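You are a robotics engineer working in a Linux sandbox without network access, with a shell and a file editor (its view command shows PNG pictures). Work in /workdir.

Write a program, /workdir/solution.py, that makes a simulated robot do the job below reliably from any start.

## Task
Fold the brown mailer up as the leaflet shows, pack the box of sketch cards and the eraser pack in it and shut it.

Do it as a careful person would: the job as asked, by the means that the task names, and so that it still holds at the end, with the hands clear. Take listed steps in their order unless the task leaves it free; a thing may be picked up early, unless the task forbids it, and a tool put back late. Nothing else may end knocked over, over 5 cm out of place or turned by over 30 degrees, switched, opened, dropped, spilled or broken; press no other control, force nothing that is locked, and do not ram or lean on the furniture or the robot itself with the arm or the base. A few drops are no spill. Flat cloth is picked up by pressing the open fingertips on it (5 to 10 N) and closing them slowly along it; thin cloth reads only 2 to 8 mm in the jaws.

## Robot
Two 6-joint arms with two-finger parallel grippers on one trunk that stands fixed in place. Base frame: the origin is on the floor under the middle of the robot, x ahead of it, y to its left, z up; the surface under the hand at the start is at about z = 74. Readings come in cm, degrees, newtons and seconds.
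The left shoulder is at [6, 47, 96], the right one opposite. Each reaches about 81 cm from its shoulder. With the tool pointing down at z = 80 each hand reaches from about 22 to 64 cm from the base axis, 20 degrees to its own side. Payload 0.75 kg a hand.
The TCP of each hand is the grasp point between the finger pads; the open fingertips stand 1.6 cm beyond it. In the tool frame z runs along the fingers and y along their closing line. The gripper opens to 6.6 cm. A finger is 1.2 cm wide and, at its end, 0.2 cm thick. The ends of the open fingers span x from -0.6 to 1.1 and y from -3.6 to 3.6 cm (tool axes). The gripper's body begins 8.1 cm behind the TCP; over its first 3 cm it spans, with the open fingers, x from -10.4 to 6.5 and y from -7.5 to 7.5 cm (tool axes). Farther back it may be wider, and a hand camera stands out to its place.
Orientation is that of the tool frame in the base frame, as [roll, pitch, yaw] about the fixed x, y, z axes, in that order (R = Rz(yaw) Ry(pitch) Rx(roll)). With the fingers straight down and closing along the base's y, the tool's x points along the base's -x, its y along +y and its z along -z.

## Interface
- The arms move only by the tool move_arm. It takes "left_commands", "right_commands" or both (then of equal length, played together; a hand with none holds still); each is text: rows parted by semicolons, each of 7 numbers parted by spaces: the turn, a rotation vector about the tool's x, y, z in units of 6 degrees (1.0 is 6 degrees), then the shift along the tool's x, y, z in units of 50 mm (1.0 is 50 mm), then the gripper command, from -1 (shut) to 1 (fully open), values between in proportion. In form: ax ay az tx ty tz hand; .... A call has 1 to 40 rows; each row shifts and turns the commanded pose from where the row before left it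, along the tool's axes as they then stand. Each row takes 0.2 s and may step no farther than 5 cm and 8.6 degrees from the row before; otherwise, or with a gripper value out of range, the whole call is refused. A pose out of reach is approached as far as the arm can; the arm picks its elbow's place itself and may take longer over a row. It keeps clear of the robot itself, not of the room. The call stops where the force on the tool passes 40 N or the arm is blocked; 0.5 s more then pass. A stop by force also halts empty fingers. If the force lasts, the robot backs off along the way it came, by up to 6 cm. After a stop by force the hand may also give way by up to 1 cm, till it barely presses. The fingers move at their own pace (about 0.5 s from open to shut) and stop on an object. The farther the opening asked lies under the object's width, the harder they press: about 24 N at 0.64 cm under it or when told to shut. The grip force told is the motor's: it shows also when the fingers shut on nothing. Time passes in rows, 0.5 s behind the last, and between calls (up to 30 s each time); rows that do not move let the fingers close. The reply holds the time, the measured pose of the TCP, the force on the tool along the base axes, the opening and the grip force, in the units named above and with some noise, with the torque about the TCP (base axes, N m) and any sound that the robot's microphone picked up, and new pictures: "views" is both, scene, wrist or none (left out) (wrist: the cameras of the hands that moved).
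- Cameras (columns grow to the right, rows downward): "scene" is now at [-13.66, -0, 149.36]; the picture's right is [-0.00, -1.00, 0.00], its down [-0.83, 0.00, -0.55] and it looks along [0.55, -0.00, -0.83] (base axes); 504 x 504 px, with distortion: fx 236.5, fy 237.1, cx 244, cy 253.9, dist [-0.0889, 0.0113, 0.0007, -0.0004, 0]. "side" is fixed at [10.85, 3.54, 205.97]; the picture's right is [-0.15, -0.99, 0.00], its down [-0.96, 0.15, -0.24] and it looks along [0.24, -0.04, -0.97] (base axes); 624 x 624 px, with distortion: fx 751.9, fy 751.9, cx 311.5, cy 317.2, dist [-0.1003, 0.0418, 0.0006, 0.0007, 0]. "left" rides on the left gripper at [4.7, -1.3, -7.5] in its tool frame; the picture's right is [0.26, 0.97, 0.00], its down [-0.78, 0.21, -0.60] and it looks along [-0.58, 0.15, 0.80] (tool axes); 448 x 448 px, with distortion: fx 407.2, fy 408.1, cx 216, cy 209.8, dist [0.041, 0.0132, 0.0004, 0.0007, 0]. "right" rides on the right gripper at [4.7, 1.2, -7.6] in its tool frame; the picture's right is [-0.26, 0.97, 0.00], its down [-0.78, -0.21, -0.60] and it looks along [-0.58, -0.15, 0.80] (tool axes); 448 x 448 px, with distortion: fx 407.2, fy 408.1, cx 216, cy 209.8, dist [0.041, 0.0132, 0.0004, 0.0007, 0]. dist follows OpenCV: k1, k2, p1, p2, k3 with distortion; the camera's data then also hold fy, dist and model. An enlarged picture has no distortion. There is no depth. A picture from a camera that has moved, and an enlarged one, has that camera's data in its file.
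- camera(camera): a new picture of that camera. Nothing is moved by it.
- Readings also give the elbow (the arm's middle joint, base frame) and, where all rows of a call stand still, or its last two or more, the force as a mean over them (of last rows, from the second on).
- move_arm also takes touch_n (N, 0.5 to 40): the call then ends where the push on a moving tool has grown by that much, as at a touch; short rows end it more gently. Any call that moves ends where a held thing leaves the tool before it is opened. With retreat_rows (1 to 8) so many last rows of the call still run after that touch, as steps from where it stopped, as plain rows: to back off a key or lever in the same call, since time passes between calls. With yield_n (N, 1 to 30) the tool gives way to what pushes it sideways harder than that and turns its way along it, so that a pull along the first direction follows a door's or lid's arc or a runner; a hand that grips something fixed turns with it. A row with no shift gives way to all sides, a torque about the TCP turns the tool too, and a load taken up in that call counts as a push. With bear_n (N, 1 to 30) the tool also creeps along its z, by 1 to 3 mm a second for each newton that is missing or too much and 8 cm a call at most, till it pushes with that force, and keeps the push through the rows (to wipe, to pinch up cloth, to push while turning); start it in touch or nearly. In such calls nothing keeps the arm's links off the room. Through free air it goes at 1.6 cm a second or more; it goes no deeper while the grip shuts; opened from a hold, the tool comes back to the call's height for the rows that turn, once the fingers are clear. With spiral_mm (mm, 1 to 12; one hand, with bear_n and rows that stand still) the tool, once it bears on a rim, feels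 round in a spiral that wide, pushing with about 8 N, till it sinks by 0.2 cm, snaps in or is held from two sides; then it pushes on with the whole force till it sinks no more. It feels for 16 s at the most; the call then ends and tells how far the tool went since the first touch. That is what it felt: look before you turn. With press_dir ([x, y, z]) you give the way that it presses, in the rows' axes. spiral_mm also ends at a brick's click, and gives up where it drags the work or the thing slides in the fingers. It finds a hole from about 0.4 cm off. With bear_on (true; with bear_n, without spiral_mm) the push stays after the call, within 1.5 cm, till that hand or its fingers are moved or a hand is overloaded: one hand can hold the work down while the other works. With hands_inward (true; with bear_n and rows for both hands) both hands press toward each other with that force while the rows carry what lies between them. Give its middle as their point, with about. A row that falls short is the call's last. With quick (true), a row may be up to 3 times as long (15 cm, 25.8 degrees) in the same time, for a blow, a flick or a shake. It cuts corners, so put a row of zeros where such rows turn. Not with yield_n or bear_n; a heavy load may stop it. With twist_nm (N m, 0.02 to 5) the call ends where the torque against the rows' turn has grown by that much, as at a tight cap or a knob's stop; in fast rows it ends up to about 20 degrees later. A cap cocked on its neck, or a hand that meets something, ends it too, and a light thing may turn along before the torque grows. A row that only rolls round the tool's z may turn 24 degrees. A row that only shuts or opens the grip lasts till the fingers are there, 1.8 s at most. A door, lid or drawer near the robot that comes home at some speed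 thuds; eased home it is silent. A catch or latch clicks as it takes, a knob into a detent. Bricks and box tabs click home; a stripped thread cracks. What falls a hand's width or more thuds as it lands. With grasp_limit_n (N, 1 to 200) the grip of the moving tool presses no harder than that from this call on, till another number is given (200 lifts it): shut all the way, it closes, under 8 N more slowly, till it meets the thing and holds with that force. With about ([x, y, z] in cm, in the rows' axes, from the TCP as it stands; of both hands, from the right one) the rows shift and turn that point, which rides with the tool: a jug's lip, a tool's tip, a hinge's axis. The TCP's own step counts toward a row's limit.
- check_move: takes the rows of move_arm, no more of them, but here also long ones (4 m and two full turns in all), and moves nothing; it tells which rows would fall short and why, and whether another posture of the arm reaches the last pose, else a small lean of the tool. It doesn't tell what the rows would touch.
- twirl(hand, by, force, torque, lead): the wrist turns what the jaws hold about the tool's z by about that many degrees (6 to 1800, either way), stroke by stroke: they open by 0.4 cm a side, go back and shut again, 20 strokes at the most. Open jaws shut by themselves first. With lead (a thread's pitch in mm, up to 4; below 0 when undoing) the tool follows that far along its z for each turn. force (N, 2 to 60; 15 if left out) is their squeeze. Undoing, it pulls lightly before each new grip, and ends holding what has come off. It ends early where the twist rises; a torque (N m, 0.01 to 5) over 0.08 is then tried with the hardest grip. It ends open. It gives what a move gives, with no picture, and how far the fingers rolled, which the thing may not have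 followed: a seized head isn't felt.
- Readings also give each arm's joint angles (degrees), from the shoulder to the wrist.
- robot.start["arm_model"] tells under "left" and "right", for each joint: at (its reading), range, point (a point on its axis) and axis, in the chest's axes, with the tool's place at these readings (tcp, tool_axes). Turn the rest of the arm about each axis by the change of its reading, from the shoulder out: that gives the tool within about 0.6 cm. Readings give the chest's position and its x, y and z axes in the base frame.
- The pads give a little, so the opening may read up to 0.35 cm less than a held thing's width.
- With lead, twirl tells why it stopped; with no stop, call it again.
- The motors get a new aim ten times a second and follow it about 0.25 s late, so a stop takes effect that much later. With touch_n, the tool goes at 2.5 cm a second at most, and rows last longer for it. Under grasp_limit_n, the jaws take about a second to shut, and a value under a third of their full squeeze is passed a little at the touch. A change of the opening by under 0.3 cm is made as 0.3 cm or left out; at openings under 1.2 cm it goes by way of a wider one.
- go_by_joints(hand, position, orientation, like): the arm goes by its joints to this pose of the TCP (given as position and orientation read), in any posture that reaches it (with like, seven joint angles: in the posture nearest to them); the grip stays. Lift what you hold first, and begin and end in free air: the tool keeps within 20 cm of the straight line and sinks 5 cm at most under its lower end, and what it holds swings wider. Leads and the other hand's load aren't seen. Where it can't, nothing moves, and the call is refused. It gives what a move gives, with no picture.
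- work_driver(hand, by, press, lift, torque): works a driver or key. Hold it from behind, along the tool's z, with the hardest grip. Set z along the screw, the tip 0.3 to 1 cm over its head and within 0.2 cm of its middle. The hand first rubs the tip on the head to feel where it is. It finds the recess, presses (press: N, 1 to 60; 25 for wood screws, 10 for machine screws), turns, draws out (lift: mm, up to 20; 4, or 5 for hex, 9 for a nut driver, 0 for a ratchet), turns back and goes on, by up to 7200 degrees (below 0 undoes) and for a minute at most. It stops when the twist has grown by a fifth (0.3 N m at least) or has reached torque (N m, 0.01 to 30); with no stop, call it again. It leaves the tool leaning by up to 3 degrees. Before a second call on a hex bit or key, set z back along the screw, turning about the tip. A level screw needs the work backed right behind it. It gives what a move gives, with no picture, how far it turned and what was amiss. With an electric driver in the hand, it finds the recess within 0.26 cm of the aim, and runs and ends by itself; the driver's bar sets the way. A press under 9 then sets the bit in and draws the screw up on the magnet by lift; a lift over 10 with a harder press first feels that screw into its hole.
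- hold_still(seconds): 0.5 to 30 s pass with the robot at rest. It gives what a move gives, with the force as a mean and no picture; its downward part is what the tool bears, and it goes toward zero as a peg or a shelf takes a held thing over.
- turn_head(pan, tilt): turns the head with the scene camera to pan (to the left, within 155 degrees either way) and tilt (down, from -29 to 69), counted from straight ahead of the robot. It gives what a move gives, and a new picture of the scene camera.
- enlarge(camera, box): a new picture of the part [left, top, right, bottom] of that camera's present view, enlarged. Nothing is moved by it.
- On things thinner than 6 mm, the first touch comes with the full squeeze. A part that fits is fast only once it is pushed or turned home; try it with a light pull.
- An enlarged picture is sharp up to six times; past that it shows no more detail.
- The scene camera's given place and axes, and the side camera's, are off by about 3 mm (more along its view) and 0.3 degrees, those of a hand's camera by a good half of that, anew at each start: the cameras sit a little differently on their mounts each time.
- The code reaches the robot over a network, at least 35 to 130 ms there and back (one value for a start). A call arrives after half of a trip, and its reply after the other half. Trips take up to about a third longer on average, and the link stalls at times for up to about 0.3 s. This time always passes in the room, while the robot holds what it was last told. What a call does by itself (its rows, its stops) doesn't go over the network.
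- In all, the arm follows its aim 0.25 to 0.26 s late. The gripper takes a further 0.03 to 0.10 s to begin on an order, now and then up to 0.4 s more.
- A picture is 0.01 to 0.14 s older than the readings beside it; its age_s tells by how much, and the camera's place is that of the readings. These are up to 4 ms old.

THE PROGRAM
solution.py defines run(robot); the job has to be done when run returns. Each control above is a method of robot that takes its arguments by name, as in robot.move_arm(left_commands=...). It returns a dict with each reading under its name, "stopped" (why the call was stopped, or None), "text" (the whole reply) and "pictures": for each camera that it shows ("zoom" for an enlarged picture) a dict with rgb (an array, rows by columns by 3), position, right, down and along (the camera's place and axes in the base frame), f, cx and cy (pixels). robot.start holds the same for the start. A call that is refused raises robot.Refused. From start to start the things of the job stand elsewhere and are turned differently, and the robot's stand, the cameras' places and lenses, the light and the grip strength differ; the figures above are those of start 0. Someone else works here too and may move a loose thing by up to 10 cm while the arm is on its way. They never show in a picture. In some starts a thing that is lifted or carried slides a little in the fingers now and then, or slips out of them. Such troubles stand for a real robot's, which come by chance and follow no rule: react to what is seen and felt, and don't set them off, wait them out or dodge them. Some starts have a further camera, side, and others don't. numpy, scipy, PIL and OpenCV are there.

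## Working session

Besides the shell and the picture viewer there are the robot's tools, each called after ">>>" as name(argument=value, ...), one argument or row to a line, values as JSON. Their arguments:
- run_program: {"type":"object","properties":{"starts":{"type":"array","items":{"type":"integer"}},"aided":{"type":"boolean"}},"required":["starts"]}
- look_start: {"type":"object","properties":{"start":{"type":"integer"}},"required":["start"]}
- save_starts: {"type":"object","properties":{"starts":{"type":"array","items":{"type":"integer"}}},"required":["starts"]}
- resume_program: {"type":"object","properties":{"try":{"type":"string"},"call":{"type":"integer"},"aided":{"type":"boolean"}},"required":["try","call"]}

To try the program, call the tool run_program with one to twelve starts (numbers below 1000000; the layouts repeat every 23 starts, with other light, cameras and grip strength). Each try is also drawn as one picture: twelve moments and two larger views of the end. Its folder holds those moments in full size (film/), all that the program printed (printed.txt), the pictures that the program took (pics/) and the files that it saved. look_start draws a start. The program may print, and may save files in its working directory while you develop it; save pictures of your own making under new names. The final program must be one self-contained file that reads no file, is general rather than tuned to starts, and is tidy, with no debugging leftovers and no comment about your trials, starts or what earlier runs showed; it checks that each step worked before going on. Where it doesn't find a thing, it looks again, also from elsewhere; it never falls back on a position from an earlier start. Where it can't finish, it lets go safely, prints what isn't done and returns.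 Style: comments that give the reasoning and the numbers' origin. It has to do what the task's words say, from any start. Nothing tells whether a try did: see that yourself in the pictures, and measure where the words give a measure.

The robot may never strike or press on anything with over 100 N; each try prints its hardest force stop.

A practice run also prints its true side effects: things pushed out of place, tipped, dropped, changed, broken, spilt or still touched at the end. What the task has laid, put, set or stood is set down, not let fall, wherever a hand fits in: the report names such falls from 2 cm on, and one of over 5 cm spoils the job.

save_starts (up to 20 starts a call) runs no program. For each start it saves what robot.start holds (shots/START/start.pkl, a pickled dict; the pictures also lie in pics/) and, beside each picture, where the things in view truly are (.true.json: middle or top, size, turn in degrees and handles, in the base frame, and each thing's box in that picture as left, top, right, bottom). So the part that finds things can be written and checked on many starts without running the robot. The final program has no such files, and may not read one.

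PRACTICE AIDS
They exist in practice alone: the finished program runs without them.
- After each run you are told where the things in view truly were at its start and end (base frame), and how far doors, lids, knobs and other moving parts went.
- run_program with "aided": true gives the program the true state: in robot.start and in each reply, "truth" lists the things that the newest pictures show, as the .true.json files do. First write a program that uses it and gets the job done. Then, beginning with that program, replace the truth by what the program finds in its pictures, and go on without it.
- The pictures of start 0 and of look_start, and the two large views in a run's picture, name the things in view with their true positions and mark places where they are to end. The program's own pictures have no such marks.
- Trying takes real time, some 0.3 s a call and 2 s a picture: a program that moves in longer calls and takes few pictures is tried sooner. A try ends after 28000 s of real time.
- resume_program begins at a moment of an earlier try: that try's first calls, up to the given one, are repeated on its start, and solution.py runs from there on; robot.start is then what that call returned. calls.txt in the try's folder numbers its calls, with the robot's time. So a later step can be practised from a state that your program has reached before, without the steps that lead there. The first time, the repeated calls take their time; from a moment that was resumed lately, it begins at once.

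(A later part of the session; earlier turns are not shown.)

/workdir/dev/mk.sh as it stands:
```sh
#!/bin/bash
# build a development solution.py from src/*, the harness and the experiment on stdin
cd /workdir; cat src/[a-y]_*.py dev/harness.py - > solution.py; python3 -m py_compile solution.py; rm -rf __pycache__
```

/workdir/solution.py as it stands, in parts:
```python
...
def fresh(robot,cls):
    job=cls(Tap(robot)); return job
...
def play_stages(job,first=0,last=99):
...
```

```bash
cd /workdir; cat src/h_pack.py src/i_lid.py
```

```text
# ---------------------------------------------------------------------------
# Moving the two things that are to be packed
# ---------------------------------------------------------------------------

# The outermost corners of a hand, from its fingertips: the fingers' rail, the two cameras and the wrist.
BODY = np.array([(x, y * way, z) for way in SIDES for x, y, z in (
    (1.9, 7.5, -8.9), (-1.9, 7.5, -8.9), (-10.5, 2.2, -11.2), (-11.7, 2.2, -13.7), (6.4, 2.4, -9.8),
    (0, 3.8, -16), (3.8 * way, 0, -22), (0, 3.8, -22))])
FINGERS = np.array([(x, y * way, z) for way in SIDES for x, y, z in (
    (0, 3.5, 0), (2, 5.7, -5.3), (-2.3, 5.7, -5.3))])
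WRIST = 21.55                           # from the fingertips to the wrist's axis, by the arm model
REACH = 58.5                            # from a shoulder to its wrist, short of a stretched elbow
PACKING_LEAN = -14                      # keeps the hand's camera off the open lid
CARRY = 1.2                             # things travel so low that a slip does no harm


def item_grip(yaw, lean):
    """The hand's pose in the frame of a thing on the table; it takes it 0.8 cm above the table."""
    return pose([0, 0, 0.8], turn(Z, yaw) @ aim(LEFT, 0, lean, 180))


def viewpoint(T):
    """From here the hand's camera has in view what the fingers are to touch at T."""
    return T @ pose([1.5, 0, -5])


def toppling(A, toward):
    """The drag on the top of a thing that stands on its edge at A which lays it flat."""
    return 3 * A[:3, 1] * np.sign(A[:3, 1] @ toward)


class Pack(Fold):
    """Takes the things out of the blank's way, and later into the tray."""

    def leeway(self, side, poses):
        """How well a hand can follow the poses: the least of its margins, each about in cm."""
        hand = self.arms[side]
        q = hand.posture(poses[0])
        least = np.inf
        for T in poses:
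            q = hand.inverse(T, q)
            P, wrist = apply(T, BODY), apply(T, -WRIST * Z)
            forearm = wrist + 10 * unit(hand.points[1] + 30 * Z - wrist) - 3 * Z
            u, v, w = apply(inv(self.M), P).T
            height = 22 if self.angles["back"] > 10 else 0                          # of the open lid
            least = min(least, np.minimum(q - hand.limits[:, 0], hand.limits[:, 1] - q).min() / 4,
                        q[4] / 4 - 1,                                               # a straight wrist flips over
                        REACH + 1.5 - norm(wrist - hand.points[1]),
                        P[:, 2].min() - TABLE - 1,
                        np.maximum(P[:, 0] - PLATE_X, P[:, 2] - PLATE_TOP).min() + 0.8,
                        np.hypot(P[:, 0] - 6, np.abs(P[:, 1]) - 47).min() - 8,      # the arms' own feet
                        self.room(np.vstack([P, apply(T, FINGERS), forearm])) + 0.5,
                        np.maximum.reduce([np.abs(u - HALF_U) - 2, np.abs(v) - 13, w - height]).min())
        return least

    def carry_way(self, A, B, yaw):
        """A thing's poses from A to B, turning by yaw; it first goes sideways where the easel is in the way."""
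        corner = np.array([self.easel_x - 9, self.easel_y - 10])
        a, b = A[:2, 3], B[:2, 3]
        round_easel = a[0] > corner[0] > b[0] and np.interp(self.easel_x, (b[0], a[0]), (b[1], a[1])) > corner[1] + 3
        via = np.array([corner[0], min(a[1], corner[1] + 3)]) if round_easel else (a + b) / 2
        # The turn comes late, away from whatever stands where the thing lay.
        return [flat_pose(*blend(f, [(0, *a), (0.4, *via), (0.8, *b)]), TABLE + CARRY,
                          yaw_of(A) + yaw * max(0, (f - 0.3) / 0.7)) for f in np.linspace(0, 1, 11)]

    def on_wall(self, T):
        """Whether the open fingers, on their way down to T, would meet the tray's walls."""
        u, v, _ = np.abs(apply(inv(self.M) @ T, FINGERS)).T
        return bool(self.latched) and np.maximum(u - HALF_U, v - HALF_V).min() < 0.5

    def plan(self, item, B, grips, packing=False):
        """The best grip and way to take a thing to B; None if there is none.

        Either end may be ahead; unless it is for packing, the thing may also arrive slewed.
        """
        A, best = item.pose, (np.inf, None)
        for yaw, lean in grips:
            G = item_grip(yaw, lean)
            T = A @ G
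            if self.on_wall(T) or self.leeway(item.side, [shifted(viewpoint(T), 5 * Z), viewpoint(T), T]) < 1.5:
                continue
            for slew in (0,) if packing else (0, 45, -45, 90):
                least = (yaw_of(B) + slew - yaw_of(A) + 90) % 180 - 90
                for turned in (least, least - 180, least + 180):
                    way = self.carry_way(A, B, turned)
                    cost = abs(turned) / 60 + abs(lean) / 10 + abs(slew) / 4 + 0.5 * (yaw % 180 > 0)
                    if packing and (way[-1] @ G)[:3, 0] @ B[:3, 0] < 0:
                        continue            # the hand fits into the tray only the one way round
                    if not packing and norm(A[:2, 3] - B[:2, 3]) < 3 and abs(turned) < 15:
                        continue            # this would change nothing
                    if cost < best[0]:
                        margin = min(self.leeway(item.side, [W @ G for W in way]),
                                     self.room(np.vstack([apply(W, CORNERS * item.size) for W in way[1:]])) + 1)
                        cost += 3 * max(0, 3.5 - margin)
                        if margin > 1.5 and cost < best[0]:
                            best = cost, (G, way)
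        return best[1]

    def pick(self, item, G):
        """Take a thing with the grip G; on the way down, the hand's sideways miss is made good."""
        side, hand = item.side, self.arms[item.side]
        self.come({side: [shifted(viewpoint(item.pose @ G), 5 * Z), viewpoint(item.pose @ G)]}, OPEN)
        T = self.close_look(item) @ G
        self.arms.move({side: [shifted(T, 3.5 * Z), shifted(T, 1.8 * Z)]}, speed=0.8, rest=1)
        T = shifted(T, hand.lag * [1, 1, 0])
        self.arms.move({side: [shifted(T, 1.5 * Z), T]}, speed=0.5, rest=1)
        if hand.lag[2] < -0.5:
            raise Trouble("a finger came down on %s" % item.name)
        self.arms.move({}, grip={side: 0}, grasp_limit_n=12)        # light cartons: half the full squeeze
        self.held_width = item.size[1] if abs(G[1, 1]) > 0.5 else item.size[0]
        self.expect_held(item)
        self.arms.carrying = side

    def expect_held(self, item):
        """The pads give by up to 0.35 cm."""
        if abs(self.arms[item.side].width - self.held_width) > 0.45:
            self.arms.carrying = None
            raise Trouble("%s is not in the fingers" % item.name)

    def put(self, item, T, spare=OPEN):
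        """Set a held thing down with the hand at T, open the fingers by spare, and go."""
        side = item.side
        self.arms.move({side: [T, T]}, push={side: [0 * Z, -2 * Z]}, speed=0.5, rest=1)
        self.arms.carrying = None
        self.arms.move({}, grip={side: min(OPEN, self.arms[side].width + spare)}, push={side: 0 * Z},
                       grasp_limit_n=200, rest=2)
        self.leave({side: [T @ pose(-2.5 * Z), T @ pose(-11 * Z)]})

    def slide(self, item, by):
        """Drag a thing that cannot be taken, with the shut fingertips on its top."""
        side, top = item.side, apply(item.pose, item.shape(item.on_edge)[2] * Z)
        away = np.degrees(np.arctan2(*(top - self.arms[side].points[1])[1::-1]))

        def way(R):
            T = pose(top, R)
            return [shifted(viewpoint(T), 4 * Z), viewpoint(T), T, shifted(T, by)]

        ways = [way(turn(Z, away + bearing) @ aim(side, 0, -lean, spin))
                for lean in (0, 15, 28, 40) for bearing in (0, -25, 25) for spin in (0, 90, 180, -90)]
        margins = [min(3.0, self.leeway(side, poses)) for poses in ways]
        if max(margins) < 1:
            raise Trouble("%s is out of reach" % item.name)
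        *above, first, last = ways[int(np.argmax(margins))]
        self.come({side: above}, 0)
        self.close_look(item)
        self.arms.move({side: [shifted(first, 0.5 * Z), first, first]}, push={side: [0 * Z, 0 * Z, -5 * Z]}, speed=0.6)
        self.arms.move({side: last}, speed=0.6)
        self.unhold(side)

    def slide_inside(self, item):
        """Drag a thing that lies amiss in the tray to its place; the other hand keeps the tray from going along."""
        A = inv(self.M) @ item.pose
        side, by = LEFT if A[1, 3] > 0 else RIGHT, [*item.goes, CARD] - A[:3, 3]
        if item.on_edge:
            by = toppling(A, -A[:3, 3])
        first = pose(apply(A, item.shape(item.on_edge)[2] * Z), aim(side, 15, -16, 90))     # clear of lid and walls
        self.hold_rim(-side, -2, 8.95)
        self.hold(side, self.M @ first, force=5)
        self.arms.move({side: self.M @ shifted(first, by)}, speed=0.6)
        self.unhold(side)
        self.unhold(-side)

    def waiting_place(self, item):
        """Where a thing is out of the way of the blank and the hands, and handy for packing."""
        x, y, yaw = item.waits
        outline = np.vstack(outlines_of(frames_of(self.M, self.angles)))
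        beside = item.side * outline[np.abs(outline[:, 0] - x) < 8, 1]
        y = item.side * max(item.side * (y + self.lane), beside.max(initial=0) + 5.5)
        return flat_pose(max(x, self.table_x + 4), y, TABLE, yaw)

    def set_aside(self, item):
        """Take a thing to its waiting place, or first get it to where and how it can be taken."""
        at = item.pose[:3, 3]
        by_tray = self.latched and norm(at - self.M[:3, 3]) < 18
        # It has more room away from the tray, or else toward the middle of the hand's range.
        freer = unit(at - self.M[:3, 3] if by_tray else [40, item.side * 16, TABLE] - at)
        if item.on_edge:
            return self.slide(item, toppling(item.pose, freer))
        yaws = range(0, 360, 90 if item.size[0] < OPEN - 0.6 else 180)
        grips = [(yaw, lean) for yaw in yaws for lean in (0, -15, 15, -30, 30)]
        plan = self.plan(item, self.waiting_place(item), grips)
        if plan is None:
            return self.slide(item, 7 * freer)
        G, way = plan
        self.pick(item, G)
        self.arms.move({item.side: [W @ G for W in way]}, speed=2)
        self.expect_held(item)
        self.put(item, shifted(way[-1] @ G, -CARRY * Z))

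    def pack(self, item):
        """Carry a thing low to the side of the tray, over its wall, and down to its floor."""
        side, inside = item.side, self.M @ pose([*item.goes, CARD])
        if self.in_tray(item.pose):
            return self.slide_inside(item)
        grips = [(0, PACKING_LEAN), (180, PACKING_LEAN)]
        plan = None if item.on_edge else self.plan(item, self.M @ pose([-2, side * 17, 0]), grips, packing=True)
        if plan is None:
            return self.set_aside(item)
        G, way = plan
        beside, inside = way[-1] @ G, inside @ item_grip(0, PACKING_LEAN)
        entry = shifted(inside, self.along(side, 0.2 - item.goes[0], 0, 0))       # midway between front wall and lid
        over = [shifted(beside, (6.7 - CARRY) * Z), shifted(entry, 6.5 * Z), shifted(entry, 5.8 * Z)]
        self.pick(item, G)
        self.arms.move({side: [W @ G for W in way]}, speed=2)
        self.expect_held(item)
        self.expect_unmoved()
        self.arms.move({side: over + [shifted(entry, 3 * Z), shifted(inside, 1.5 * Z)]}, speed=1.3)
        self.expect_held(item)
        if self.arms[side].lag[2] < -1.3:           # it has come down on a wall
            self.arms.move({side: over[::-1] + [beside]}, speed=1.5)
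            raise Trouble("%s did not go in" % item.name)
        self.put(item, inside, spare=0.7)           # the open fingers have little room between the walls


# ---------------------------------------------------------------------------
# Shutting the lid. Wings and tuck flap are bent no more than needed, since it
# is their spring against the walls that keeps the lid down.
# ---------------------------------------------------------------------------

def leaning(back):
    """A left hand whose fingers close along u; it leans out, away from the hand that holds the box."""
    return turn(Y, back) @ aim(LEFT, np.interp(back, (-25, 0), (14, 24)), 0, -90)


class Lid(Pack):
    """Folds the tuck flap and the wings, and shuts the lid."""

    def bend_flap(self, side):
        """Pinch the tuck flap by its end and turn it in; from 118 degrees it springs back to half of that."""
        first, peak = self.angles["tuck"], 118

        @noted(self, lambda bend: {"tuck": bend})
        def at(bend):
            F = panel_frames({**self.angles, "tuck": bend})["tuck"]
            return self.M @ mirrored(side, F @ pose([TUCK_U + 2.5, 6.0, CARD / 2], edgewise(1, 35)))

        self.hold_rim(-side, -2, 8.95)
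        self.come({side: [at(first) @ pose(-7 * Z), at(first) @ pose(-4 * Z)]}, 3.5)
        self.arms.move({side: at(first)}, speed=1.2)
        self.pinch(side)
        self.arms.move({side: [at(b) for b in steps(first, peak) + steps(peak, 58)]}, speed=0.8)
        self.arms.move({}, grip={side: 3}, rest=1)
        self.leave({side: [at(58) @ pose(-7 * Z)]})
        self.unhold(-side)
        self.angles["tuck"] = 57

    def wings_in(self, goal):
        """Pinch both wings, turn them in and lower the lid by them, till the side walls keep them in.

        At a lid angle of 58 degrees the fingers are just above the walls; let go, the lid rises to about 30.
        """
        wing, lid, low = ("wing", LEFT), self.angles["lid"], 58
        bent = {s: self.angles["wing", s] for s in SIDES}

        @noted(self, lambda side, bend, lid: {("wing", side): bend, "lid": lid})
        def at(side, bend, lid):
            tip = folded(wing, {**self.angles, "lid": lid, wing: bend}, 18.7, WING_V + 3.0)
            F = panel_frames({**self.angles, "lid": lid, wing: min(bend, 85)})[wing]      # the hands must not meet
            return self.M @ mirrored(side, pose(tip, F[:3, :3] @ edgewise(-1, -53 - 0.25 * lid)))

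        self.come({s: [at(s, bent[s], lid) @ pose(-7 * Z), at(s, bent[s], lid) @ pose(-4 * Z)] for s in SIDES}, 3.5)
        self.arms.move({s: at(s, bent[s], lid) for s in SIDES}, speed=1.2)
        self.pinch(*SIDES)
        self.M = goal           # the wrists need room between the box and the robot
        self.arms.move({s: at(s, bent[s], 0) for s in SIDES}, speed=0.6)
        self.arms.move({s: [at(s, b, 0) for b in np.linspace(bent[s], 92, 11)] for s in SIDES}, speed=0.6)
        self.expect_card(*SIDES)
        lids = steps(0, low)
        # The lid's crease resists more the farther it is bent.
        loads = [-np.interp(a, (0, 20, 50), (0, 2, 4)) * self.along(LEFT, cos(a + 22), 0, sin(a + 22)) for a in lids]
        self.arms.move({s: [at(s, 92, a) for a in lids] for s in SIDES}, push={s: loads for s in SIDES}, speed=0.6)
        self.robot.hold_still(seconds=SET_TIME)
        self.arms.move({}, push={s: 0 * Z for s in SIDES})
        self.arms.move({}, grip={s: 1.6 for s in SIDES}, rest=1)
        out = {s: at(s, 92, low) @ pose(-3.5 * Z) for s in SIDES}
        self.leave({s: [out[s], shifted(out[s], self.along(s, 0, 6, 2))] for s in SIDES})
        self.angles.update({"lid": 30, "tuck": 48, **{("wing", s): 79 for s in SIDES}})

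    def spots(self, lid, bend, radius):
        """Where the two fingers touch the outer faces of lid and flap."""
        angles = {**self.angles, "lid": lid, "tuck": bend}
        return folded("lid", angles, TUCK_U - 3, 2, -CARD / 2), folded("tuck", angles, TUCK_U + radius, 2, -CARD / 2)

    def on_lid(self, side, lid, opening=5.5):
        """The hand with one finger on the lid and the other clear in front of the box."""
        T = pose(self.spots(lid, 90, 3)[0], leaning(np.interp(lid, (73, 80, 90), (-22, -15, -12))))
        return self.M @ mirrored(side, finger(T, opening, X))

    def tuck_in(self, side):
        """Take the corner between lid and flap in the fingers, steer the flap behind the front wall and press down.

        The flap's tip passes the wall's top at a lid angle of 67 degrees, and has to be bent by 101 then;
        a bend of 118 leaves the finger 1 cm to spare.
        """
        lid, bend, hand = self.angles["lid"], self.angles["tuck"], self.arms[side]
        level = max(52, lid)            # here the flap still swings clear of the wall
        trim = np.zeros(3)

        def gap(*state):
            return min(6.2, norm(np.subtract(*self.spots(*state))))

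        @noted(self, lambda lid, bend, radius: {"lid": lid, "tuck": bend})
        def at(*state):
            A, B = self.spots(*state)
            lean = min(np.interp(state[0], (30, 52), (-6, 4)), np.degrees(np.arctan2(B[2] - A[2], A[0] - B[0])))
            return shifted(self.M @ mirrored(side, finger(pose(B, leaning(lean)), gap(*state), -X)), trim)

        def go(states, inward, down):
            """The creases' resistance varies, so the hand's miss is made good in the next move."""
            self.arms.move({side: [at(*p) for p in states]}, grip={side: [gap(*p) for p in states]},
                           push={side: self.along(side, inward, 0, -down)}, speed=0.5)
            self.expect_at(side, within=2)
            trim[:] = np.clip(hand.lag, [0, 0, -0.3], [0.8, 0, 1.2])

        start = at(lid, bend, 1.2)
        self.come({side: [shifted(start, 3.5 * Z), shifted(start, 1.2 * Z)]}, gap(lid, bend, 1.2))
        self.arms.move({side: [start, start]}, push={side: [0 * Z, -3 * Z]}, speed=0.5)
        go([(a, bend + 25, 1.2) for a in steps(lid, level, 7)], 0, 3)       # the finger's push bends the flap on
        level = min(62, level + 7 * trim[2])        # a hand that is 1 cm low has the lid 7 degrees farther down
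        self.angles.update({"lid": level, "tuck": bend + 18, **{("wing", s): 88 for s in SIDES}})
        # Only now is the lid low enough for the other hand; the box may have slid by 1 cm meanwhile.
        self.hold_rim(-side, -0.5, 9.15)
        self.M, _ = fit_mailer(self.card_evidence(self.M, self.angles), self.M, self.angles, ())
        go([(level, bend + 22, 2.4), (level, bend + 22, 3.4)], 0, 2)
        go([(level, b, 3.4) for b in steps(bend + 22, 118, 8)], 1.8, 2)
        go([(a, 118, 3.4) for a in steps(level, 64, 5)], 1, 3.5)
        go([(a, 114, 3.4) for a in steps(64, 73, 4)], 0, 5.5)
        # The flap's finger rises before it opens, or it would catch on the front wall.
        self.arms.move({side: [shifted(self.on_lid(side, 73, opening), trim * Z) for opening in (3.8, 5.5)]},
                       grip={side: [3.8, 5.5]}, speed=0.5)
        self.press_lid(side, 73)
        self.unhold(-side)
        self.unhold(side)

    def press_lid(self, side, first):
        """Press the lid home from the angle first, and keep it there till its crease has set."""
        lids = steps(first, 90, 6)
        self.arms.move({side: [self.on_lid(side, a) for a in lids]}, speed=0.4, rest=2,
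                       push={side: [-np.interp(a, (80, 90), (5, 9)) * Z for a in lids]})
        self.angles.update({"lid": 90, "tuck": 90})
        self.expect_at(side, within=1.3)
        self.robot.hold_still(seconds=SET_TIME)

    def raise_lid(self, side):
        """The flap has come down outside the front wall: hook the shut fingers under its edge and lift the lid by it.

        The flap straightens under the load; the wings' friction keeps the lid where it is left.
        """
        top, R = 46, aim(side, 50, 0, 0)

        @noted(self, lambda lid, *more: {"lid": lid, "tuck": 10})
        def at(lid, v=5.5):
            """Leaning as they do, the fingers meet the flap's edge 2.5 cm above their tips."""
            u, _, w = folded("tuck", {**self.angles, "lid": lid, "tuck": 10}, TUCK_U + 2.4, 0)
            return self.place(side, u, v, w - 2.5, R)

        under = self.place(side, -HALF_U - 2, 5.5, 2.5, R)
        self.hold_rim(-side, -0.5, 9.15)
        self.come({side: [shifted(under, self.along(side, 0, 7, 9)), shifted(under, self.along(side, 0, 5, 1))]}, 0)
        self.arms.move({side: [under] + [at(a) for a in steps(max(80, self.angles["lid"]), top, 7)]}, speed=0.6)
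        self.leave({side: [at(top + 12, 10), at(top + 12, 13)]}, speed=1.5)
        self.unhold(-side)
        self.angles.update({"lid": top + 4, "tuck": 45})

    def press_again(self, side):
        """The flap is in, but the lid stands proud."""
        start = self.on_lid(side, self.angles["lid"])
        self.come({side: [shifted(start, 5 * Z), shifted(start, 1.2 * Z)]}, 5.5)
        self.press_lid(side, self.angles["lid"])
        self.unhold(side)
```

```bash
cd /workdir; cat src/j_job.py src/z_run.py; cat dev/harness.py; cat dev/brief.sh; cat /tmp/lidJ.py
```

```text
# ---------------------------------------------------------------------------
# The job, in the leaflet's order
# ---------------------------------------------------------------------------

WORK_X = 39.5           # here the hands clear both the robot's plate and the easel
SHUTTING_PLACE = flat_pose(47.5, -1.5, TABLE, 0)        # leaves the wrists room between the box and the robot


class Job(Lid):
    """Chooses each step by the shape that the mailer is seen in."""

    def until(self, done, step, creases=(), tries=7):
        """Repeat a step till a new look shows it done; creases are those that it may have moved."""
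        for _ in range(tries):
            if done():
                return
            try:
                step()
            except Trouble as trouble:
                print("Looking again, as %s." % trouble)
                self.withdraw()
            self.look(creases)
        if not done():
            raise Trouble("a step did not work in %d tries" % tries)

    def station(self, x):
        """The mailer square to the robot, at the distance x."""
        return flat_pose(x, self.lane, TABLE, 0)

    def bring(self, goal):
        """Get the mailer square to the robot, where both hands have room; tells whether it had to be moved."""
        def there():
            return norm(self.M[:3, 3] - goal[:3, 3]) < 1.6 and abs(yaw_of(self.M)) < 4.5

        astray = not there()
        self.until(there, lambda: self.drag(goal), tries=4)
        return astray

    def clear_away(self, item):
        def waits():
            self.find(item)
            A, B = item.pose, self.waiting_place(item)
            return norm(A[:2, 3] - B[:2, 3]) < 3 and not item.on_edge

        self.until(waits, lambda: self.set_aside(item))

    def stand_wall(self, name, x, then):
        """Raise a wall at the station x and set it at the station then; both hands can take it from 55 degrees on."""
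        def step():
            self.bring(self.station(x if self.angles[name] < 50 or abs(self.M[0, 3] - then) > 2 else then))
            if self.angles[name] >= 55:
                return self.set_wall(name, self.station(then))
            if self.angles[name] < 6:
                self.pry_ear(RIGHT, name)
            self.raise_wall(RIGHT, name)

        self.until(lambda: self.angles[name] > 85, step, [name] + [(name + " ear", s) for s in SIDES])

    def fold_ears(self, side):
        def open_ears():
            return [name for name in END if self.angles[name + " ear", side] < 78]

        def step():
            self.bring(self.station(WORK_X))
            self.hold_floor(-side)
            for name in open_ears():
                self.fold_ear(side, name)
            self.unhold(-side)

        self.until(lambda: not open_ears(), step, [(name + " ear", side) for name in END])

    def lock_side(self, side):
        """From 27 degrees on, a side wall's edge is high enough for the hand that rolls it."""
        def step():
            self.bring(self.station(WORK_X))
            (self.lift_side if self.angles["outer", side] < 27 else self.roll_side)(side)

        self.until(lambda: self.locked(side) and self.angles["rim", side] + self.angles["inner", side] > 165,
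                   step, [("outer", side), ("inner", side)])

    def pack_item(self, item):
        def packed():
            self.find(item)
            u, v, _ = apply(inv(self.M) @ item.pose, CORNERS * item.size).T
            # It has to lie flat, and clear of where the wings and the flap come down.
            return not item.on_edge and np.abs(v).max() < 8.0 and -4.8 < u.min() and u.max() < 6.4

        def step():
            if self.bring(self.station(WORK_X)):
                self.find(item)         # it may have gone along
            self.pack(item)

        self.until(packed, step)

    def shut(self):
        def wings_held():
            return self.angles["lid"] > 18 and min(self.angles["wing", s] for s in SIDES) > 65

        def flap_inside():
            u, _, w = folded("tuck", self.angles, 27.3, 0)      # its tip
            return u > -HALF_U - 0.6 and w < 4.8

        def step():
            if flap_inside():
                self.press_again(RIGHT)
            elif wings_held():
                self.bring(SHUTTING_PLACE)
                # Beyond 62 degrees the flap can no longer swing in over the front wall.
                (self.raise_lid if self.angles["lid"] > 62 else self.tuck_in)(RIGHT)
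            elif self.angles["tuck"] < 35:
                self.bring(self.station(WORK_X))
                self.bend_flap(RIGHT)
            else:
                if norm(self.M[:3, 3] - SHUTTING_PLACE[:3, 3]) > 2:
                    self.bring(self.station(WORK_X))
                self.wings_in(SHUTTING_PLACE)

        self.until(lambda: self.angles["lid"] > 87 and flap_inside(), step,
                   ["lid", "tuck"] + [("wing", s) for s in SIDES], tries=9)

    def prepare(self):
        self.calibrate()
        self.survey()
        # The work stays on the robot's middle line, or right of it where the easel stands near.
        self.lane = float(np.clip(self.easel_y - 34, -5.5, 0))
        self.first_x = float(np.clip(self.M[0, 3] + 1, 32.5, 34))       # the flat lid must stop short of the leaflet

    def stages(self):
        """The things are first taken out of the way: they lie where the hands have to work."""
        items = make_items()
        return ([("finding the mailer", self.prepare)]
                + [("setting %s aside" % item.name, partial(self.clear_away, item)) for item in items]
                + [("standing the back wall up", lambda: self.stand_wall("back", self.first_x, 35.5)),
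                   ("standing the front wall up", lambda: self.stand_wall("front", WORK_X, WORK_X))]
                + [("folding the %s ears in" % NAME[s], partial(self.fold_ears, s)) for s in SIDES]
                + [("rolling the %s wall in" % NAME[s], partial(self.lock_side, s)) for s in SIDES]
                + [("packing %s" % item.name, partial(self.pack_item, item)) for item in items]
                + [("shutting the lid", self.shut)])


def run(robot):
    job = Job(robot)
    stages = job.stages()
    for k, (_, stage) in enumerate(stages):
        try:
            stage()
        except Exception as trouble:        # whatever it is, the hands have to let go and get clear
                job.withdraw()
            print("Stopped, as %s. Not done: %s." % (trouble, "; ".join(what for what, _ in stages[k:])))
            return
    print("The mailer is folded, packed and shut.")
# ---- development harness
import pickle, glob, os, copy, traceback
np.set_printoptions(precision=2, suppress=True, linewidth=200)
TN={'front wall':'front','back wall':'back','lid':'lid'}
for _s in SIDES:
    for _a,_b in (('outer wall','outer'),('wall top','rim'),('inner wall','inner'),('front ear','front ear'),('back ear','back ear'),('lid wing','wing')): TN[NAME[_s]+' '+_a]=(_b,_s)
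def short(n): return n if isinstance(n,str) else ''.join(w[0] for w in n[0].split()).upper()+{'outer':'u','rim':'m','inner':'n','wing':'g'}.get(n[0],'')+'LR'[n[1]<0].lower()
class Tap:
    def __init__(s,robot,n=0):
        s._r=robot; s.start=robot.start; s.Refused=robot.Refused; s.n=n; s.truth={}; s.fresh={}; s.t=0; s.note(robot.start)
    def note(s,r):
        s.t=r.get('t',s.t)
        for t in r.get('truth') or []:
            n=t['name'].replace('brown mailer ',''); n=TN.get(n,'tuck' if 'tuck' in n else n); s.truth[n]=t; s.fresh[n]=s.n
        if r.get('stopped') or 'heard' in r.get('text',''): LOG('   keys',[k for k in r if not k.startswith(('left_','right_'))])
        if 'text' in r:
            for l in r['text'].split('\n'):
                if l and not l.startswith(('left_','right_','left joints','right joints','t:','chest','head','picture')) and 'it has an f' not in l and 'stops so far' not in l and 'truth' not in l: LOG('   >>',l[:200])
    def __getattr__(s,name):
        def f(**k):
            s.n+=1; r=getattr(s._r,name)(**k); s.note(r); return r
        return f
_LOGF=[None]; _print=print
def LOG(*a):
    if _LOGF[0] is None: _LOGF[0]=open('log.txt','w')
    _print(*a,file=_LOGF[0],flush=True)
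def true_M(job):
    t=job.robot.truth['brown mailer']; return flat_pose(t['centre'][0],t['centre'][1],74.,t['yaw']+90)
def true_angles(job): return {k:v['now'] for k,v in job.robot.truth.items() if 'now' in v}
def T(job,label='',cam='scene',half=20):
    if cam=='scene': job.zoom(apply(job.M,[2,0,3]),half)
    elif cam=='side':
        c=View(job.side_pic); Q=apply(inv(c.given),apply(job.M,[2,0,3])); x,y=c.pixels(Q); d=half/Q[2]*c.f[0]
        job.robot.enlarge(camera='side',box=[int(x-d),int(y-d),int(x+d),int(y+d)])
    elif cam: job.robot.camera(camera=cam)
    R=job.robot; t=R.truth.get('brown mailer')
    if t: LOG('T#%d'%R.n,label,t['centre'],t['yaw']+90,'tilt',t['tilt'],' '.join('%s=%.0f%s'%(short(k),v['now'],'' if R.fresh[k]==R.n else '?') for k,v in sorted(R.truth.items(),key=lambda kv:str(kv[0])) if 'now' in v and abs(v['now'])>.5))
def S(job,*sides):
    for s in sides:
        h=job.arms[s]; Mi=inv(job.M)
        LOG('  #%d'%job.robot.n,NAME[s][0],'at',(Mi@h.now)[:3,3],'lag',Mi[:3,:3]@h.lag,'F',Mi[:3,:3]@h.force,'o',h.width,'w%d'%h.q_read[4])
def save(job,name):
    r=job.robot; job.__dict__.pop('_mis',0); job.robot=job.arms.robot=None
    pickle.dump((to_plain(job.__dict__),r.n,r.truth),open('state_%s.pkl'%name,'wb')); job.robot=job.arms.robot=r
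    LOG('saved',name,'call',r.n,'t',r.t)
def to_plain(o):
    if isinstance(o,dict): return {k:to_plain(v) for k,v in o.items()}
    if isinstance(o,(list,tuple)): return type(o)(to_plain(v) for v in o)
    if type(o).__name__ in globals() and hasattr(o,'__dict__'): return {'__cls__':type(o).__name__,'d':to_plain(o.__dict__)}
    return o
def from_plain(o):
    if isinstance(o,dict):
        if '__cls__' in o:
            x=object.__new__(globals()[o['__cls__']]); x.__dict__=from_plain(o['d']); return x
        return {k:from_plain(v) for k,v in o.items()}
    if isinstance(o,(list,tuple)): return type(o)(from_plain(v) for v in o)
    return o
def load(robot,cls,run,name):
    d,n,truth=pickle.load(open(glob.glob('/workdir/runs/%s*/state_%s.pkl'%(run,name))[0],'rb'))
    job=object.__new__(cls); job.__dict__=from_plain(d); job.robot=job.arms.robot=Tap(robot,n)
    for k,v in truth.items(): job.robot.truth.setdefault(k,v); job.robot.fresh.setdefault(k,0)
    return job
def fresh(robot,cls):
    job=cls(Tap(robot)); return job
T_=T
def noted(job,angles): return lambda f:f
def Q(job,s,label=''):
    h=job.arms[s]; LOG('  q',label,h.q_read.astype(int),'err',h.q_goal-h.q_read,'way',h.way.round(0).astype(int),'lag',h.lag,'F',h.force)
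def truth_pose(job):
    R=job.robot; A=[];B=[]; F=panel_frames(true_angles(job))
    for k,t in R.truth.items():
        if 'pivot' in t and R.fresh[k]==R.n and k in PANELS and (PANELS[k].parent=='floor' or k[0] in('rim','inner') and abs(R.truth.get(('outer',k[1]),{}).get('now',99))<5):
            A.append(apply(F[PANELS[k].parent],PANELS[k].hinge)[:2]); B.append(t['pivot'][:2])
    t=R.truth['brown mailer']; A=np.array(A+[[0,0]]); B=np.array(B+[t['centre'][:2]])
    f=lambda x:np.r_[(A@turn(Z,x[2])[:2,:2].T+x[:2]-B).ravel()/.04,(x[2]-t['yaw']-90)/.3]
    return least_squares(f,[*t['centre'][:2],t['yaw']+90],loss='soft_l1').x
def sync(job,label='',off=(-.67,0,-.45)):
    T(job,label); x=truth_pose(job)+off; job.M=flat_pose(x[0],x[1],74,x[2]); job.angles=true_angles(job)
def true_item(job,name,off=(-.67,0)):
    t=job.robot.truth[name]; return flat_pose(t['centre'][0]+off[0],t['centre'][1]+off[1],74,t['yaw'])

# ---- automatic log of the moves
import sys
JOB=[None]; WATCH=set()
_move=Arms.move
def logged_move(self,paths,grip=None,push=None,**k):
    fr=sys._getframe(1); names=[]
    while fr and len(names)<2:
        if fr.f_code.co_name not in('<lambda>','step','until','logged_move'): names.append((fr.f_code.co_name,fr.f_lineno))
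        fr=fr.f_back
    job=JOB[0]
    try: return _move(self,paths,grip,push,**k)
    finally:
        if job is not None and not getattr(job,'dry',0):
            Mi=inv(job.M) if job.M is not None else np.eye(4); o=''
            for s in SIDES:
                if s in paths or s in (grip or {}) or s in (push or {}):
                    h=self[s]; f=lambda v,d:' '.join('%.*f'%(d,x) for x in v)
                    o+=' | %s %s lag %s F %s o%.2f'%(NAME[s][0],f((Mi@h.now)[:3,3],1),f(Mi[:3,:3]@h.lag,1),f(Mi[:3,:3]@h.force,0),h.width)
            LOG('  #%d %s:%d<%s%s'%(job.robot.n,*names[0],names[1][0],o))
            if names[0][0] in WATCH or names[1][0] in WATCH and names[0][0] not in('leave','come'): T(job,'')
Arms.move=logged_move
DATA=[]
def pack_view(v): return dict(png=cv2.imencode('.png',v.rgb)[1],f=v.f,centre=v.centre,dist=v.dist,given=v.given,pose=v.pose)
def keep(job,kind,**more):
    """a record for working on the vision offline"""
    R=job.robot; DATA.append(dict(kind=kind,n=R.n,views=[pack_view(v) for v in VIEWS],hands=[(h.now,h.opening) for h in job.arms.hands.values()],
        truth=copy.deepcopy(R.truth),fresh=dict(R.fresh),D=getattr(job,'D',None),palettes={k:dict(vars(p)) for k,p in job.palettes.items()},**more))
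    pickle.dump(DATA[-1],open('data2.pkl','ab')); DATA.clear(); VIEWS.clear()
VIEWS=[]
TRUE_NAME={RIGHT:'box of sketch cards',LEFT:'eraser pack'}
def aided_M(job):
    x=truth_pose(job); return job.D@flat_pose(x[0],x[1],74,x[2])
def aided_item(job,item):
    t=job.robot.truth[TRUE_NAME[item.side]]; return job.D@flat_pose(t['centre'][0],t['centre'][1],t['foot_top_z'][0],t['yaw'])
def P3(T): return '(%.2f %.2f %.1f)'%(T[0,3],T[1,3],yaw_of(T))
class Logged:
    """uses no truth; logs it where there is some"""
    def zoom(self,*a):
        v=super().zoom(*a); VIEWS.append(v); return v
    def hand_view(self,*a):
        v=super().hand_view(*a); VIEWS.append(v); return v
    def prepare(self):
        super().prepare(); self.D=None
        if self.robot.truth: x=truth_pose(self); self.D=self.M@inv(flat_pose(x[0],x[1],74,x[2])); LOG('D',P3(self.D))
        LOG('M',P3(self.M),'easel %.1f %.1f leaflet %.1f table %.1f'%(self.easel_x,self.easel_y,self.leaflet_x,self.table_x))
        for s in SIDES: LOG('offsets',self.arms[s].offsets,'mount',self.arms[s].mount[:3,3])
        for k,p in self.palettes.items(): LOG('palette',k,np.array(list(vars(p).values()))*[100,100,1,100,100])
        keep(self,'prepare',M=self.M)
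    def misfit(self,*a):
        m=super().misfit(*a); self._mis=getattr(self,'_mis',[])+[round(float(m),1)]; return m
    def look(self,creases=()):
        prior=dict(M0=self.M,angles0=dict(self.angles),creases=list(creases)); self._mis=[]; VIEWS.clear()
        try: super().look(creases)
        finally:
            R=self.robot; ta=true_angles(self); o=''
            if self.D is not None: o='err '+P3(inv(aided_M(self))@self.M)+' tilt %s'%R.truth['brown mailer']['tilt']
            LOG('LOOK #%d t%.0f'%(R.n,R.t),P3(self.M),o,'misfit',self._mis,' '.join('%s=%.0f'%(short(k),a)+('/%.0f'%ta[k] if R.fresh.get(k)==R.n and abs(ta[k]-a)>3 else '') for k,a in self.angles.items() if k in creases or abs(a-prior['angles0'][k])>3 or R.fresh.get(k)==R.n and abs(ta[k]-a)>7))
            keep(self,'look',M=self.M,angles=dict(self.angles),**prior)
    def expect_unmoved(self):
        VIEWS.clear()
        try: super().expect_unmoved()
        finally:
            if VIEWS:
                if self.D is not None and norm((aided_M(self)-self.M)[:3,3])>.5: LOG('UNMOVED? true',P3(aided_M(self)),'taken',P3(self.M))
                keep(self,'unmoved',M=self.M,angles=dict(self.angles))
    def find(self,item):
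        VIEWS.clear()
        try: super().find(item); LOG('FIND',item.name,P3(item.pose),'in M',P3(inv(self.M)@item.pose),'edge'*item.on_edge,'true %s tilt %s'%(P3(aided_item(self,item)),self.robot.truth[TRUE_NAME[item.side]]['tilt']) if self.D is not None else '')
        finally: keep(self,'find',side=item.side,A=item.pose,M=self.M,angles=dict(self.angles))
    def close_look(self,item):
        VIEWS.clear(); A=None
        try: A=super().close_look(item); LOG('CLOSE',P3(inv(item.pose)@A)); return A
        finally: keep(self,'close',side=item.side,A0=item.pose,A=A,on_edge=item.on_edge)
def play_stages(job,first=0,last=99):
    JOB[0]=job
    for k,(_,stage) in list(enumerate(job.stages()))[first:last+1]:
        LOG('==== stage',k)
        try: stage()
        except Trouble as e: print('NOT DONE:',e); return
        save(job,'s%d'%k)
    print('all done, t=%.0f'%job.robot.t)

def print(*a,**k):
    _print(*a,**k)
    if 'fake' not in sys.modules: LOG('!!',*a)

def load_at(robot,cls,run,name,n):
    """the job as it was after the look that ended at call n"""
    job=load(robot,cls,run,name); f=open(glob.glob('/workdir/runs/%s*/data2.pkl'%run)[0],'rb')
    while True:
        r=pickle.load(f)
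        if r['kind']=='look' and r['n']==n: break
    job.M,job.angles=r['M'],r['angles']; job.robot.n=n
    s=job.robot._r.hold_still(seconds=0.5)
    for h in job.arms.hands.values(): h.read(s); h.opening=h.width; h.adopt(h.forward(h.q_read+h.sag))
    return job
#!/bin/bash
# brief.sh NNN : troubles, and looks that are far off the truth or fit badly
cd /workdir; python3 - "$1" <<'PY'
import sys,glob,re
for d in sorted(glob.glob('runs/%s_*'%sys.argv[1])):
    L=open(d+'/log.txt').read().split('\n'); out=[]; st=''; looks=0
    for k,l in enumerate(L):
        if l.startswith('===='): st=l.split()[-1]; looks=0
        if l.startswith('M '): print('==',d[5:],l)
        if l.startswith(('!!','UNMOVED')): print('  s'+st,l[:150],'<',L[k-1].strip()[:110] if 'done' not in l else '')
        if l.startswith('LOOK'):
            looks+=1
            m=re.search(r'err \((\S+) (\S+) (\S+)\)',l); mis=eval(re.search(r'misfit (\[.*?\])',l).group(1))
            far=[x for x in re.findall(r'(\w+)=(-?\d+)/(-?\d+)',l) if abs(int(x[1])-int(x[2]))>12 and not(st=='11' and x[0][:2] in('Wg','In','FE','BE') and looks>2)]
            if m and (max(abs(float(m.group(1))),abs(float(m.group(2))))>.45 or abs(float(m.group(3)))>1.5) or len(mis)!=1 or mis[0]>10 or far or looks>{'3':4,'4':3,'5':1,'6':1,'7':2,'8':2,'9':1,'10':1,'11':3}.get(st,2): print('  s'+st,l[:170])
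PY
_fm=fit_mailer
class J(Logged,Job):
    def tuck_in(self,side):
        global fit_mailer
        def fm(ev,M,ang,cr):
            M2,a2=_fm(ev,M,ang,cr); LOG('REFIT was',P3(inv(aided_M(self))@M),'now',P3(inv(aided_M(self))@M2),'lid %.0f tuck %.0f'%(a2['lid'],a2['tuck'])); return M2,a2
        fit_mailer=fm
        try: super().tuck_in(side)
        finally: fit_mailer=_fm
def go_lid(robot,run,n):
    job=load_at(robot,J,run,'s10',n); WATCH.update({'tuck_in'}); play_stages(job,11,11); job.robot.hold_still(seconds=30); T(job,'after 30 s')
def go_pack(robot,run):
    job=load(robot,J,run,'s8'); WATCH.update({'tuck_in'}); play_stages(job,9,11); job.robot.hold_still(seconds=30); T(job,'after 30 s')
```

```bash
cd /workdir; grep -n -E "pack|put|FIND|CLOSE" runs/073_start27/log.txt | cut -c1-200; cat /tmp/shift.py; for r in runs/069*; do echo $r; grep -E "pack:.*<|put:.*<pack" $r/log.txt | cut -c1-140; done | head -90
```

```text
2:FIND the box of sketch cards (49.73 -43.35 154.8) in M (10.50 -37.95 155.2)  true (49.94 -43.53 154.6) tilt 0
5:CLOSE (-0.45 0.05 -0.6)
6:  #285 pick:1647<pack | r 10.5 -38.1 2.3 lag 0.3 -0.1 0.3 F 0 -0 1 o6.59
7:  #286 pick:1649<pack | r 10.9 -38.0 0.6 lag 0.3 -0.2 0.2 F -2 -1 1 o6.59
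8:  #287 pick:1652<pack | r 11.0 -38.1 0.6 lag 0.2 -0.2 0.2 F -3 -1 2 o5.54
9:  #288 pack:1747<pack_item | r -2.4 -17.1 2.0 lag 0.4 0.1 -0.0 F 4 4 -3 o5.54
10:  #290 pack:1750<pack_item | r 0.4 -2.6 2.2 lag 0.6 0.2 0.4 F -4 -5 0 o5.54
11:  #291 put:1666<pack | r 0.6 -2.5 0.9 lag 0.4 0.1 0.1 F -2 -3 7 o5.54
12:  #292 put:1668<pack | r 0.6 -2.5 0.7 lag 0.4 0.1 0.3 F -1 -1 2 o6.20
13:  #293 leave:905<put | r -7.6 -21.6 30.1 lag 0.2 -0.1 -0.1 F 3 3 2 o6.20
15:FIND the box of sketch cards (39.80 -7.83 -0.0) in M (0.28 -2.58 0.2)  true (39.87 -7.83 -179.4) tilt 0
18:FIND the eraser pack (27.99 27.11 -101.1) in M (-11.65 32.32 -100.9)  true (27.91 27.25 80.6) tilt 0
21:CLOSE (-0.10 -0.03 1.2)
22:  #303 pick:1647<pack | l -11.6 32.5 2.7 lag -0.0 -0.1 -0.1 F 1 1 2 o6.59
23:  #304 pick:1649<pack | l -11.6 32.3 0.8 lag -0.1 -0.0 -0.0 F -0 1 1 o6.59
24:  #305 pick:1652<pack | l -11.6 32.3 0.8 lag -0.1 0.0 -0.0 F 1 0 3 o3.91
25:  #306 pack:1747<pack_item | l -2.0 17.2 1.9 lag 0.0 -0.2 0.1 F 2 -4 -3 o3.91
26:  #308 pack:1750<pack_item | l 0.1 3.6 2.0 lag 0.3 -0.2 0.5 F -3 5 1 o3.91
27:  #309 put:1666<pack | l 0.2 3.4 1.0 lag 0.2 -0.0 0.0 F -0 -1 10 o3.91
28:  #310 put:1668<pack | l 0.1 3.5 0.7 lag 0.2 -0.1 0.4 F -0 -2 1 o4.63
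29:  #311 leave:905<put | l -7.8 32.3 30.2 lag 0.2 -0.1 -0.2 F 2 -3 2 o4.63
31:FIND the eraser pack (39.60 -1.54 178.8) in M (0.01 3.71 179.1)  true (39.71 -1.53 -1.4) tilt 0
exec(open('dev/data.py').read())
import sys,glob,pickle
for d in sorted(glob.glob('runs/069_*')+glob.glob('runs/061_*')):
    f=open(d+'/data2.pkl','rb'); out=[]; last=None
    while True:
        try: r=pickle.load(f)
        except EOFError: break
        t=r['truth']; c=t.get('box of sketch cards'); m=t['brown mailer']
        if c and c['centre'][2]>75.05 and r['fresh']['box of sketch cards']==r['n'] and r['fresh']['brown mailer']==r['n']:
            a=np.radians(m['yaw']+90); dx=np.subtract(c['centre'],m['centre']); u=dx[0]*np.cos(a)+dx[1]*np.sin(a)
            lid=t.get('lid',{}).get('now',0); tk=t.get('tuck',{}).get('now',0)
            s='%.1f'%u
            key=(r['kind'][0],round(lid/20),round(tk/40),round(m['centre'][0]/4))
            if s!=last or not out: out.append('%s@%s(x%.0f l%.0f t%.0f)'%(s,r['kind'][:4],m['centre'][0],lid,tk))
            last=s
    print(d[5:],' '.join(out[:7]))
runs/069_start26
  #247 pack:1737<pack_item | r -2.3 -17.1 1.9 lag 0.3 0.1 0.1 F 2 5 -3 o5.56
  #249 pack:1740<pack_item | r 0.2 -2.6 2.3 lag 0.1 0.2 0.2 F -0 1 1 o5.56
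  #250 put:1657<pack | r 0.2 -2.5 1.0 lag 0.1 0.1 0.1 F -1 -1 10 o5.56
  #251 put:1659<pack | r 0.1 -2.6 0.6 lag 0.3 0.2 0.4 F -1 -2 1 o6.30
  #279 pack:1737<pack_item | l -2.0 17.0 1.9 lag 0.0 -0.0 0.1 F 2 -3 -2 o3.90
  #281 pack:1740<pack_item | l 0.3 3.5 2.2 lag 0.0 -0.1 0.4 F 1 -1 2 o3.90
  #282 put:1657<pack | l 0.3 3.5 0.9 lag 0.0 -0.1 0.1 F -0 -0 9 o3.90
  #283 put:1659<pack | l 0.1 3.7 0.5 lag 0.3 -0.3 0.6 F -1 2 0 o4.58
runs/069_start27
  #288 pack:1737<pack_item | r -2.4 -17.0 2.0 lag 0.4 -0.0 -0.0 F 2 4 -4 o5.54
  #290 pack:1740<pack_item | r -0.2 -2.5 2.3 lag 0.5 0.1 0.2 F -0 0 2 o5.54
  #291 put:1657<pack | r -0.2 -2.5 0.9 lag 0.5 0.1 0.2 F -1 0 10 o5.54
  #292 put:1659<pack | r -0.2 -2.5 0.8 lag 0.5 0.1 0.3 F 0 1 1 o6.20
  #306 pack:1737<pack_item | l -2.0 17.1 1.9 lag 0.0 -0.1 0.1 F 2 -3 -3 o3.91
  #308 pack:1740<pack_item | l 0.2 3.5 2.2 lag 0.1 -0.1 0.3 F 2 0 1 o3.91
  #309 put:1657<pack | l 0.2 3.6 0.9 lag 0.2 -0.2 0.2 F -1 3 8 o3.91
  #310 put:1659<pack | l 0.0 3.7 0.3 lag 0.3 -0.3 0.7 F 3 -4 1 o4.63
runs/069_start29
  #255 pack:1737<pack_item | r -1.8 -17.2 2.0 lag -0.2 0.2 0.0 F 3 3 -4 o5.55
  #257 pack:1740<pack_item | r 0.5 -2.8 2.2 lag -0.2 0.4 0.3 F 1 1 1 o5.55
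  #258 put:1657<pack | r 0.6 -2.6 1.0 lag -0.3 0.2 0.1 F -1 -3 8 o5.55
  #259 put:1659<pack | r 0.5 -2.8 0.5 lag -0.1 0.4 0.5 F -1 -2 2 o6.19
  #273 pack:1737<pack_item | l -2.1 17.0 1.9 lag 0.1 0.0 0.1 F 4 -3 -3 o3.90
  #275 pack:1740<pack_item | l -0.1 3.4 2.3 lag 0.5 -0.0 0.3 F 1 0 0 o3.90
  #276 put:1657<pack | l -0.1 3.4 1.0 lag 0.4 -0.0 0.1 F -1 1 10 o3.91
  #277 put:1659<pack | l -0.3 3.5 0.6 lag 0.6 -0.1 0.4 F -1 2 1 o4.60
runs/069_start31
  #263 pack:1737<pack_item | r -2.1 -17.0 2.0 lag 0.1 0.0 0.0 F 2 4 -4 o5.54
  #265 pack:1740<pack_item | r 0.2 -2.5 2.2 lag 0.1 0.1 0.4 F 1 1 2 o5.54
  #266 put:1657<pack | r 0.3 -2.5 0.8 lag 0.0 0.1 0.3 F 1 0 7 o5.54
  #267 put:1659<pack | r 0.2 -2.5 0.7 lag 0.1 0.1 0.4 F 2 1 1 o6.21
  #281 pack:1737<pack_item | l -2.2 17.1 1.8 lag 0.2 -0.1 0.2 F 2 -4 -3 o3.90
  #283 pack:1740<pack_item | l 0.1 3.6 2.2 lag 0.2 -0.2 0.3 F -0 -1 1 o3.90
  #284 put:1657<pack | l 0.3 3.5 1.1 lag 0.1 -0.1 -0.1 F -1 3 12 o3.90
  #285 put:1659<pack | l 0.1 3.6 0.5 lag 0.2 -0.2 0.5 F -0 0 2 o4.61
runs/069_start32
  #247 pack:1737<pack_item | r -2.0 -17.1 1.9 lag -0.0 0.1 0.1 F 2 3 -4 o5.54
  #249 pack:1740<pack_item | r 0.3 -2.5 2.4 lag 0.1 0.1 0.1 F 1 -0 0 o5.54
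  #250 put:1657<pack | r 0.3 -2.5 1.0 lag 0.0 0.1 0.0 F -0 -1 11 o5.57
  #251 put:1659<pack | r 0.2 -2.6 0.7 lag 0.2 0.2 0.4 F -1 -1 2 o6.29
  #265 pack:1737<pack_item | l -2.1 17.0 1.8 lag 0.1 0.0 0.2 F 3 -5 -3 o3.89
  #267 pack:1740<pack_item | l 0.2 3.6 2.3 lag 0.2 -0.2 0.2 F 1 -1 1 o3.89
  #268 put:1657<pack | l 0.2 3.6 1.0 lag 0.2 -0.2 0.1 F 1 -1 10 o3.89
  #269 put:1659<pack | l 0.0 3.7 0.7 lag 0.3 -0.3 0.4 F -1 3 1 o4.58
runs/069_start34
  #263 pack:1737<pack_item | r -2.1 -17.2 1.8 lag 0.1 0.2 0.2 F 2 4 -3 o5.54
  #265 pack:1740<pack_item | r -0.0 -2.9 2.1 lag 0.4 0.5 0.4 F -0 -1 1 o5.54
  #266 put:1657<pack | r 0.0 -2.9 0.7 lag 0.3 0.5 0.3 F -2 -5 9 o5.54
  #267 put:1659<pack | r 0.0 -2.8 0.4 lag 0.3 0.4 0.6 F -3 -5 2 o6.19
  #292 pack:1737<pack_item | l -1.6 17.2 1.8 lag -0.4 -0.2 0.2 F 3 -3 -3 o3.91
  #294 pack:1740<pack_item | l 0.3 3.8 2.1 lag 0.0 -0.4 0.4 F 0 -1 0 o3.91
  #295 put:1657<pack | l 0.3 3.7 0.7 lag 0.0 -0.3 0.3 F -3 4 7 o3.91
  #296 put:1659<pack | l 0.2 3.9 0.3 lag 0.1 -0.5 0.8 F -1 3 1 o4.58
runs/069_start46
  #279 pack:1737<pack_item | r -1.8 -16.7 2.1 lag -0.2 -0.3 -0.1 F 3 3 -4 o5.54
  #281 pack:1740<pack_item | r 0.3 -2.3 2.4 lag 0.0 -0.1 0.1 F 1 1 1 o5.54
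  #282 put:1657<pack | r 0.4 -2.2 1.2 lag -0.1 -0.2 -0.2 F 0 -2 10 o5.54
  #283 put:1659<pack | r 0.3 -2.3 0.9 lag 0.1 -0.1 0.1 F -0 0 2 o6.21
  #296 pack:1737<pack_item | l -2.1 17.2 1.7 lag 0.1 -0.2 0.3 F 3 -4 -3 o3.91
  #298 pack:1740<pack_item | l 0.2 3.8 1.9 lag 0.1 -0.4 0.6 F -1 1 0 o3.91
  #299 put:1657<pack | l 0.4 3.6 1.2 lag -0.0 -0.2 -0.1 F -2 4 10 o3.91
  #300 put:1659<pack | l 0.1 3.8 0.3 lag 0.2 -0.4 0.8 F 1 0 1 o4.62
runs/069_start47
  #275 pack:1737<pack_item | r -2.1 -17.3 1.9 lag 0.1 0.3 0.1 F 2 3 -3 o5.54
  #277 pack:1740<pack_item | r 0.1 -2.9 2.2 lag 0.2 0.5 0.3 F 1 0 1 o5.54
  #278 put:1657<pack | r 0.3 -2.8 0.9 lag 0.1 0.4 0.1 F -1 -0 11 o5.56
  #279 put:1659<pack | r 0.2 -2.9 0.7 lag 0.2 0.5 0.3 F -2 -1 2 o6.29
  #292 pack:1737<pack_item | l -2.0 17.1 1.9 lag 0.0 -0.1 0.1 F 2 -4 -2 o3.90
  #294 pack:1740<pack_item | l 0.1 3.7 2.4 lag 0.2 -0.3 0.1 F 1 -1 1 o3.90
  #295 put:1657<pack | l 0.2 3.6 1.0 lag 0.2 -0.2 0.0 F 0 0 7 o3.90
  #296 put:1659<pack | l 0.1 3.9 0.7 lag 0.3 -0.5 0.4 F -2 5 1 o4.60
```

```bash
cd /workdir; dev/mk.sh <<'EOF'
class J(Logged,Job): pass
def run(robot): play_stages(fresh(robot,J))
EOF
tail -3 solution.py
```

```text
    return job
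class J(Logged,Job): pass
def run(robot): play_stages(fresh(robot,J))
```

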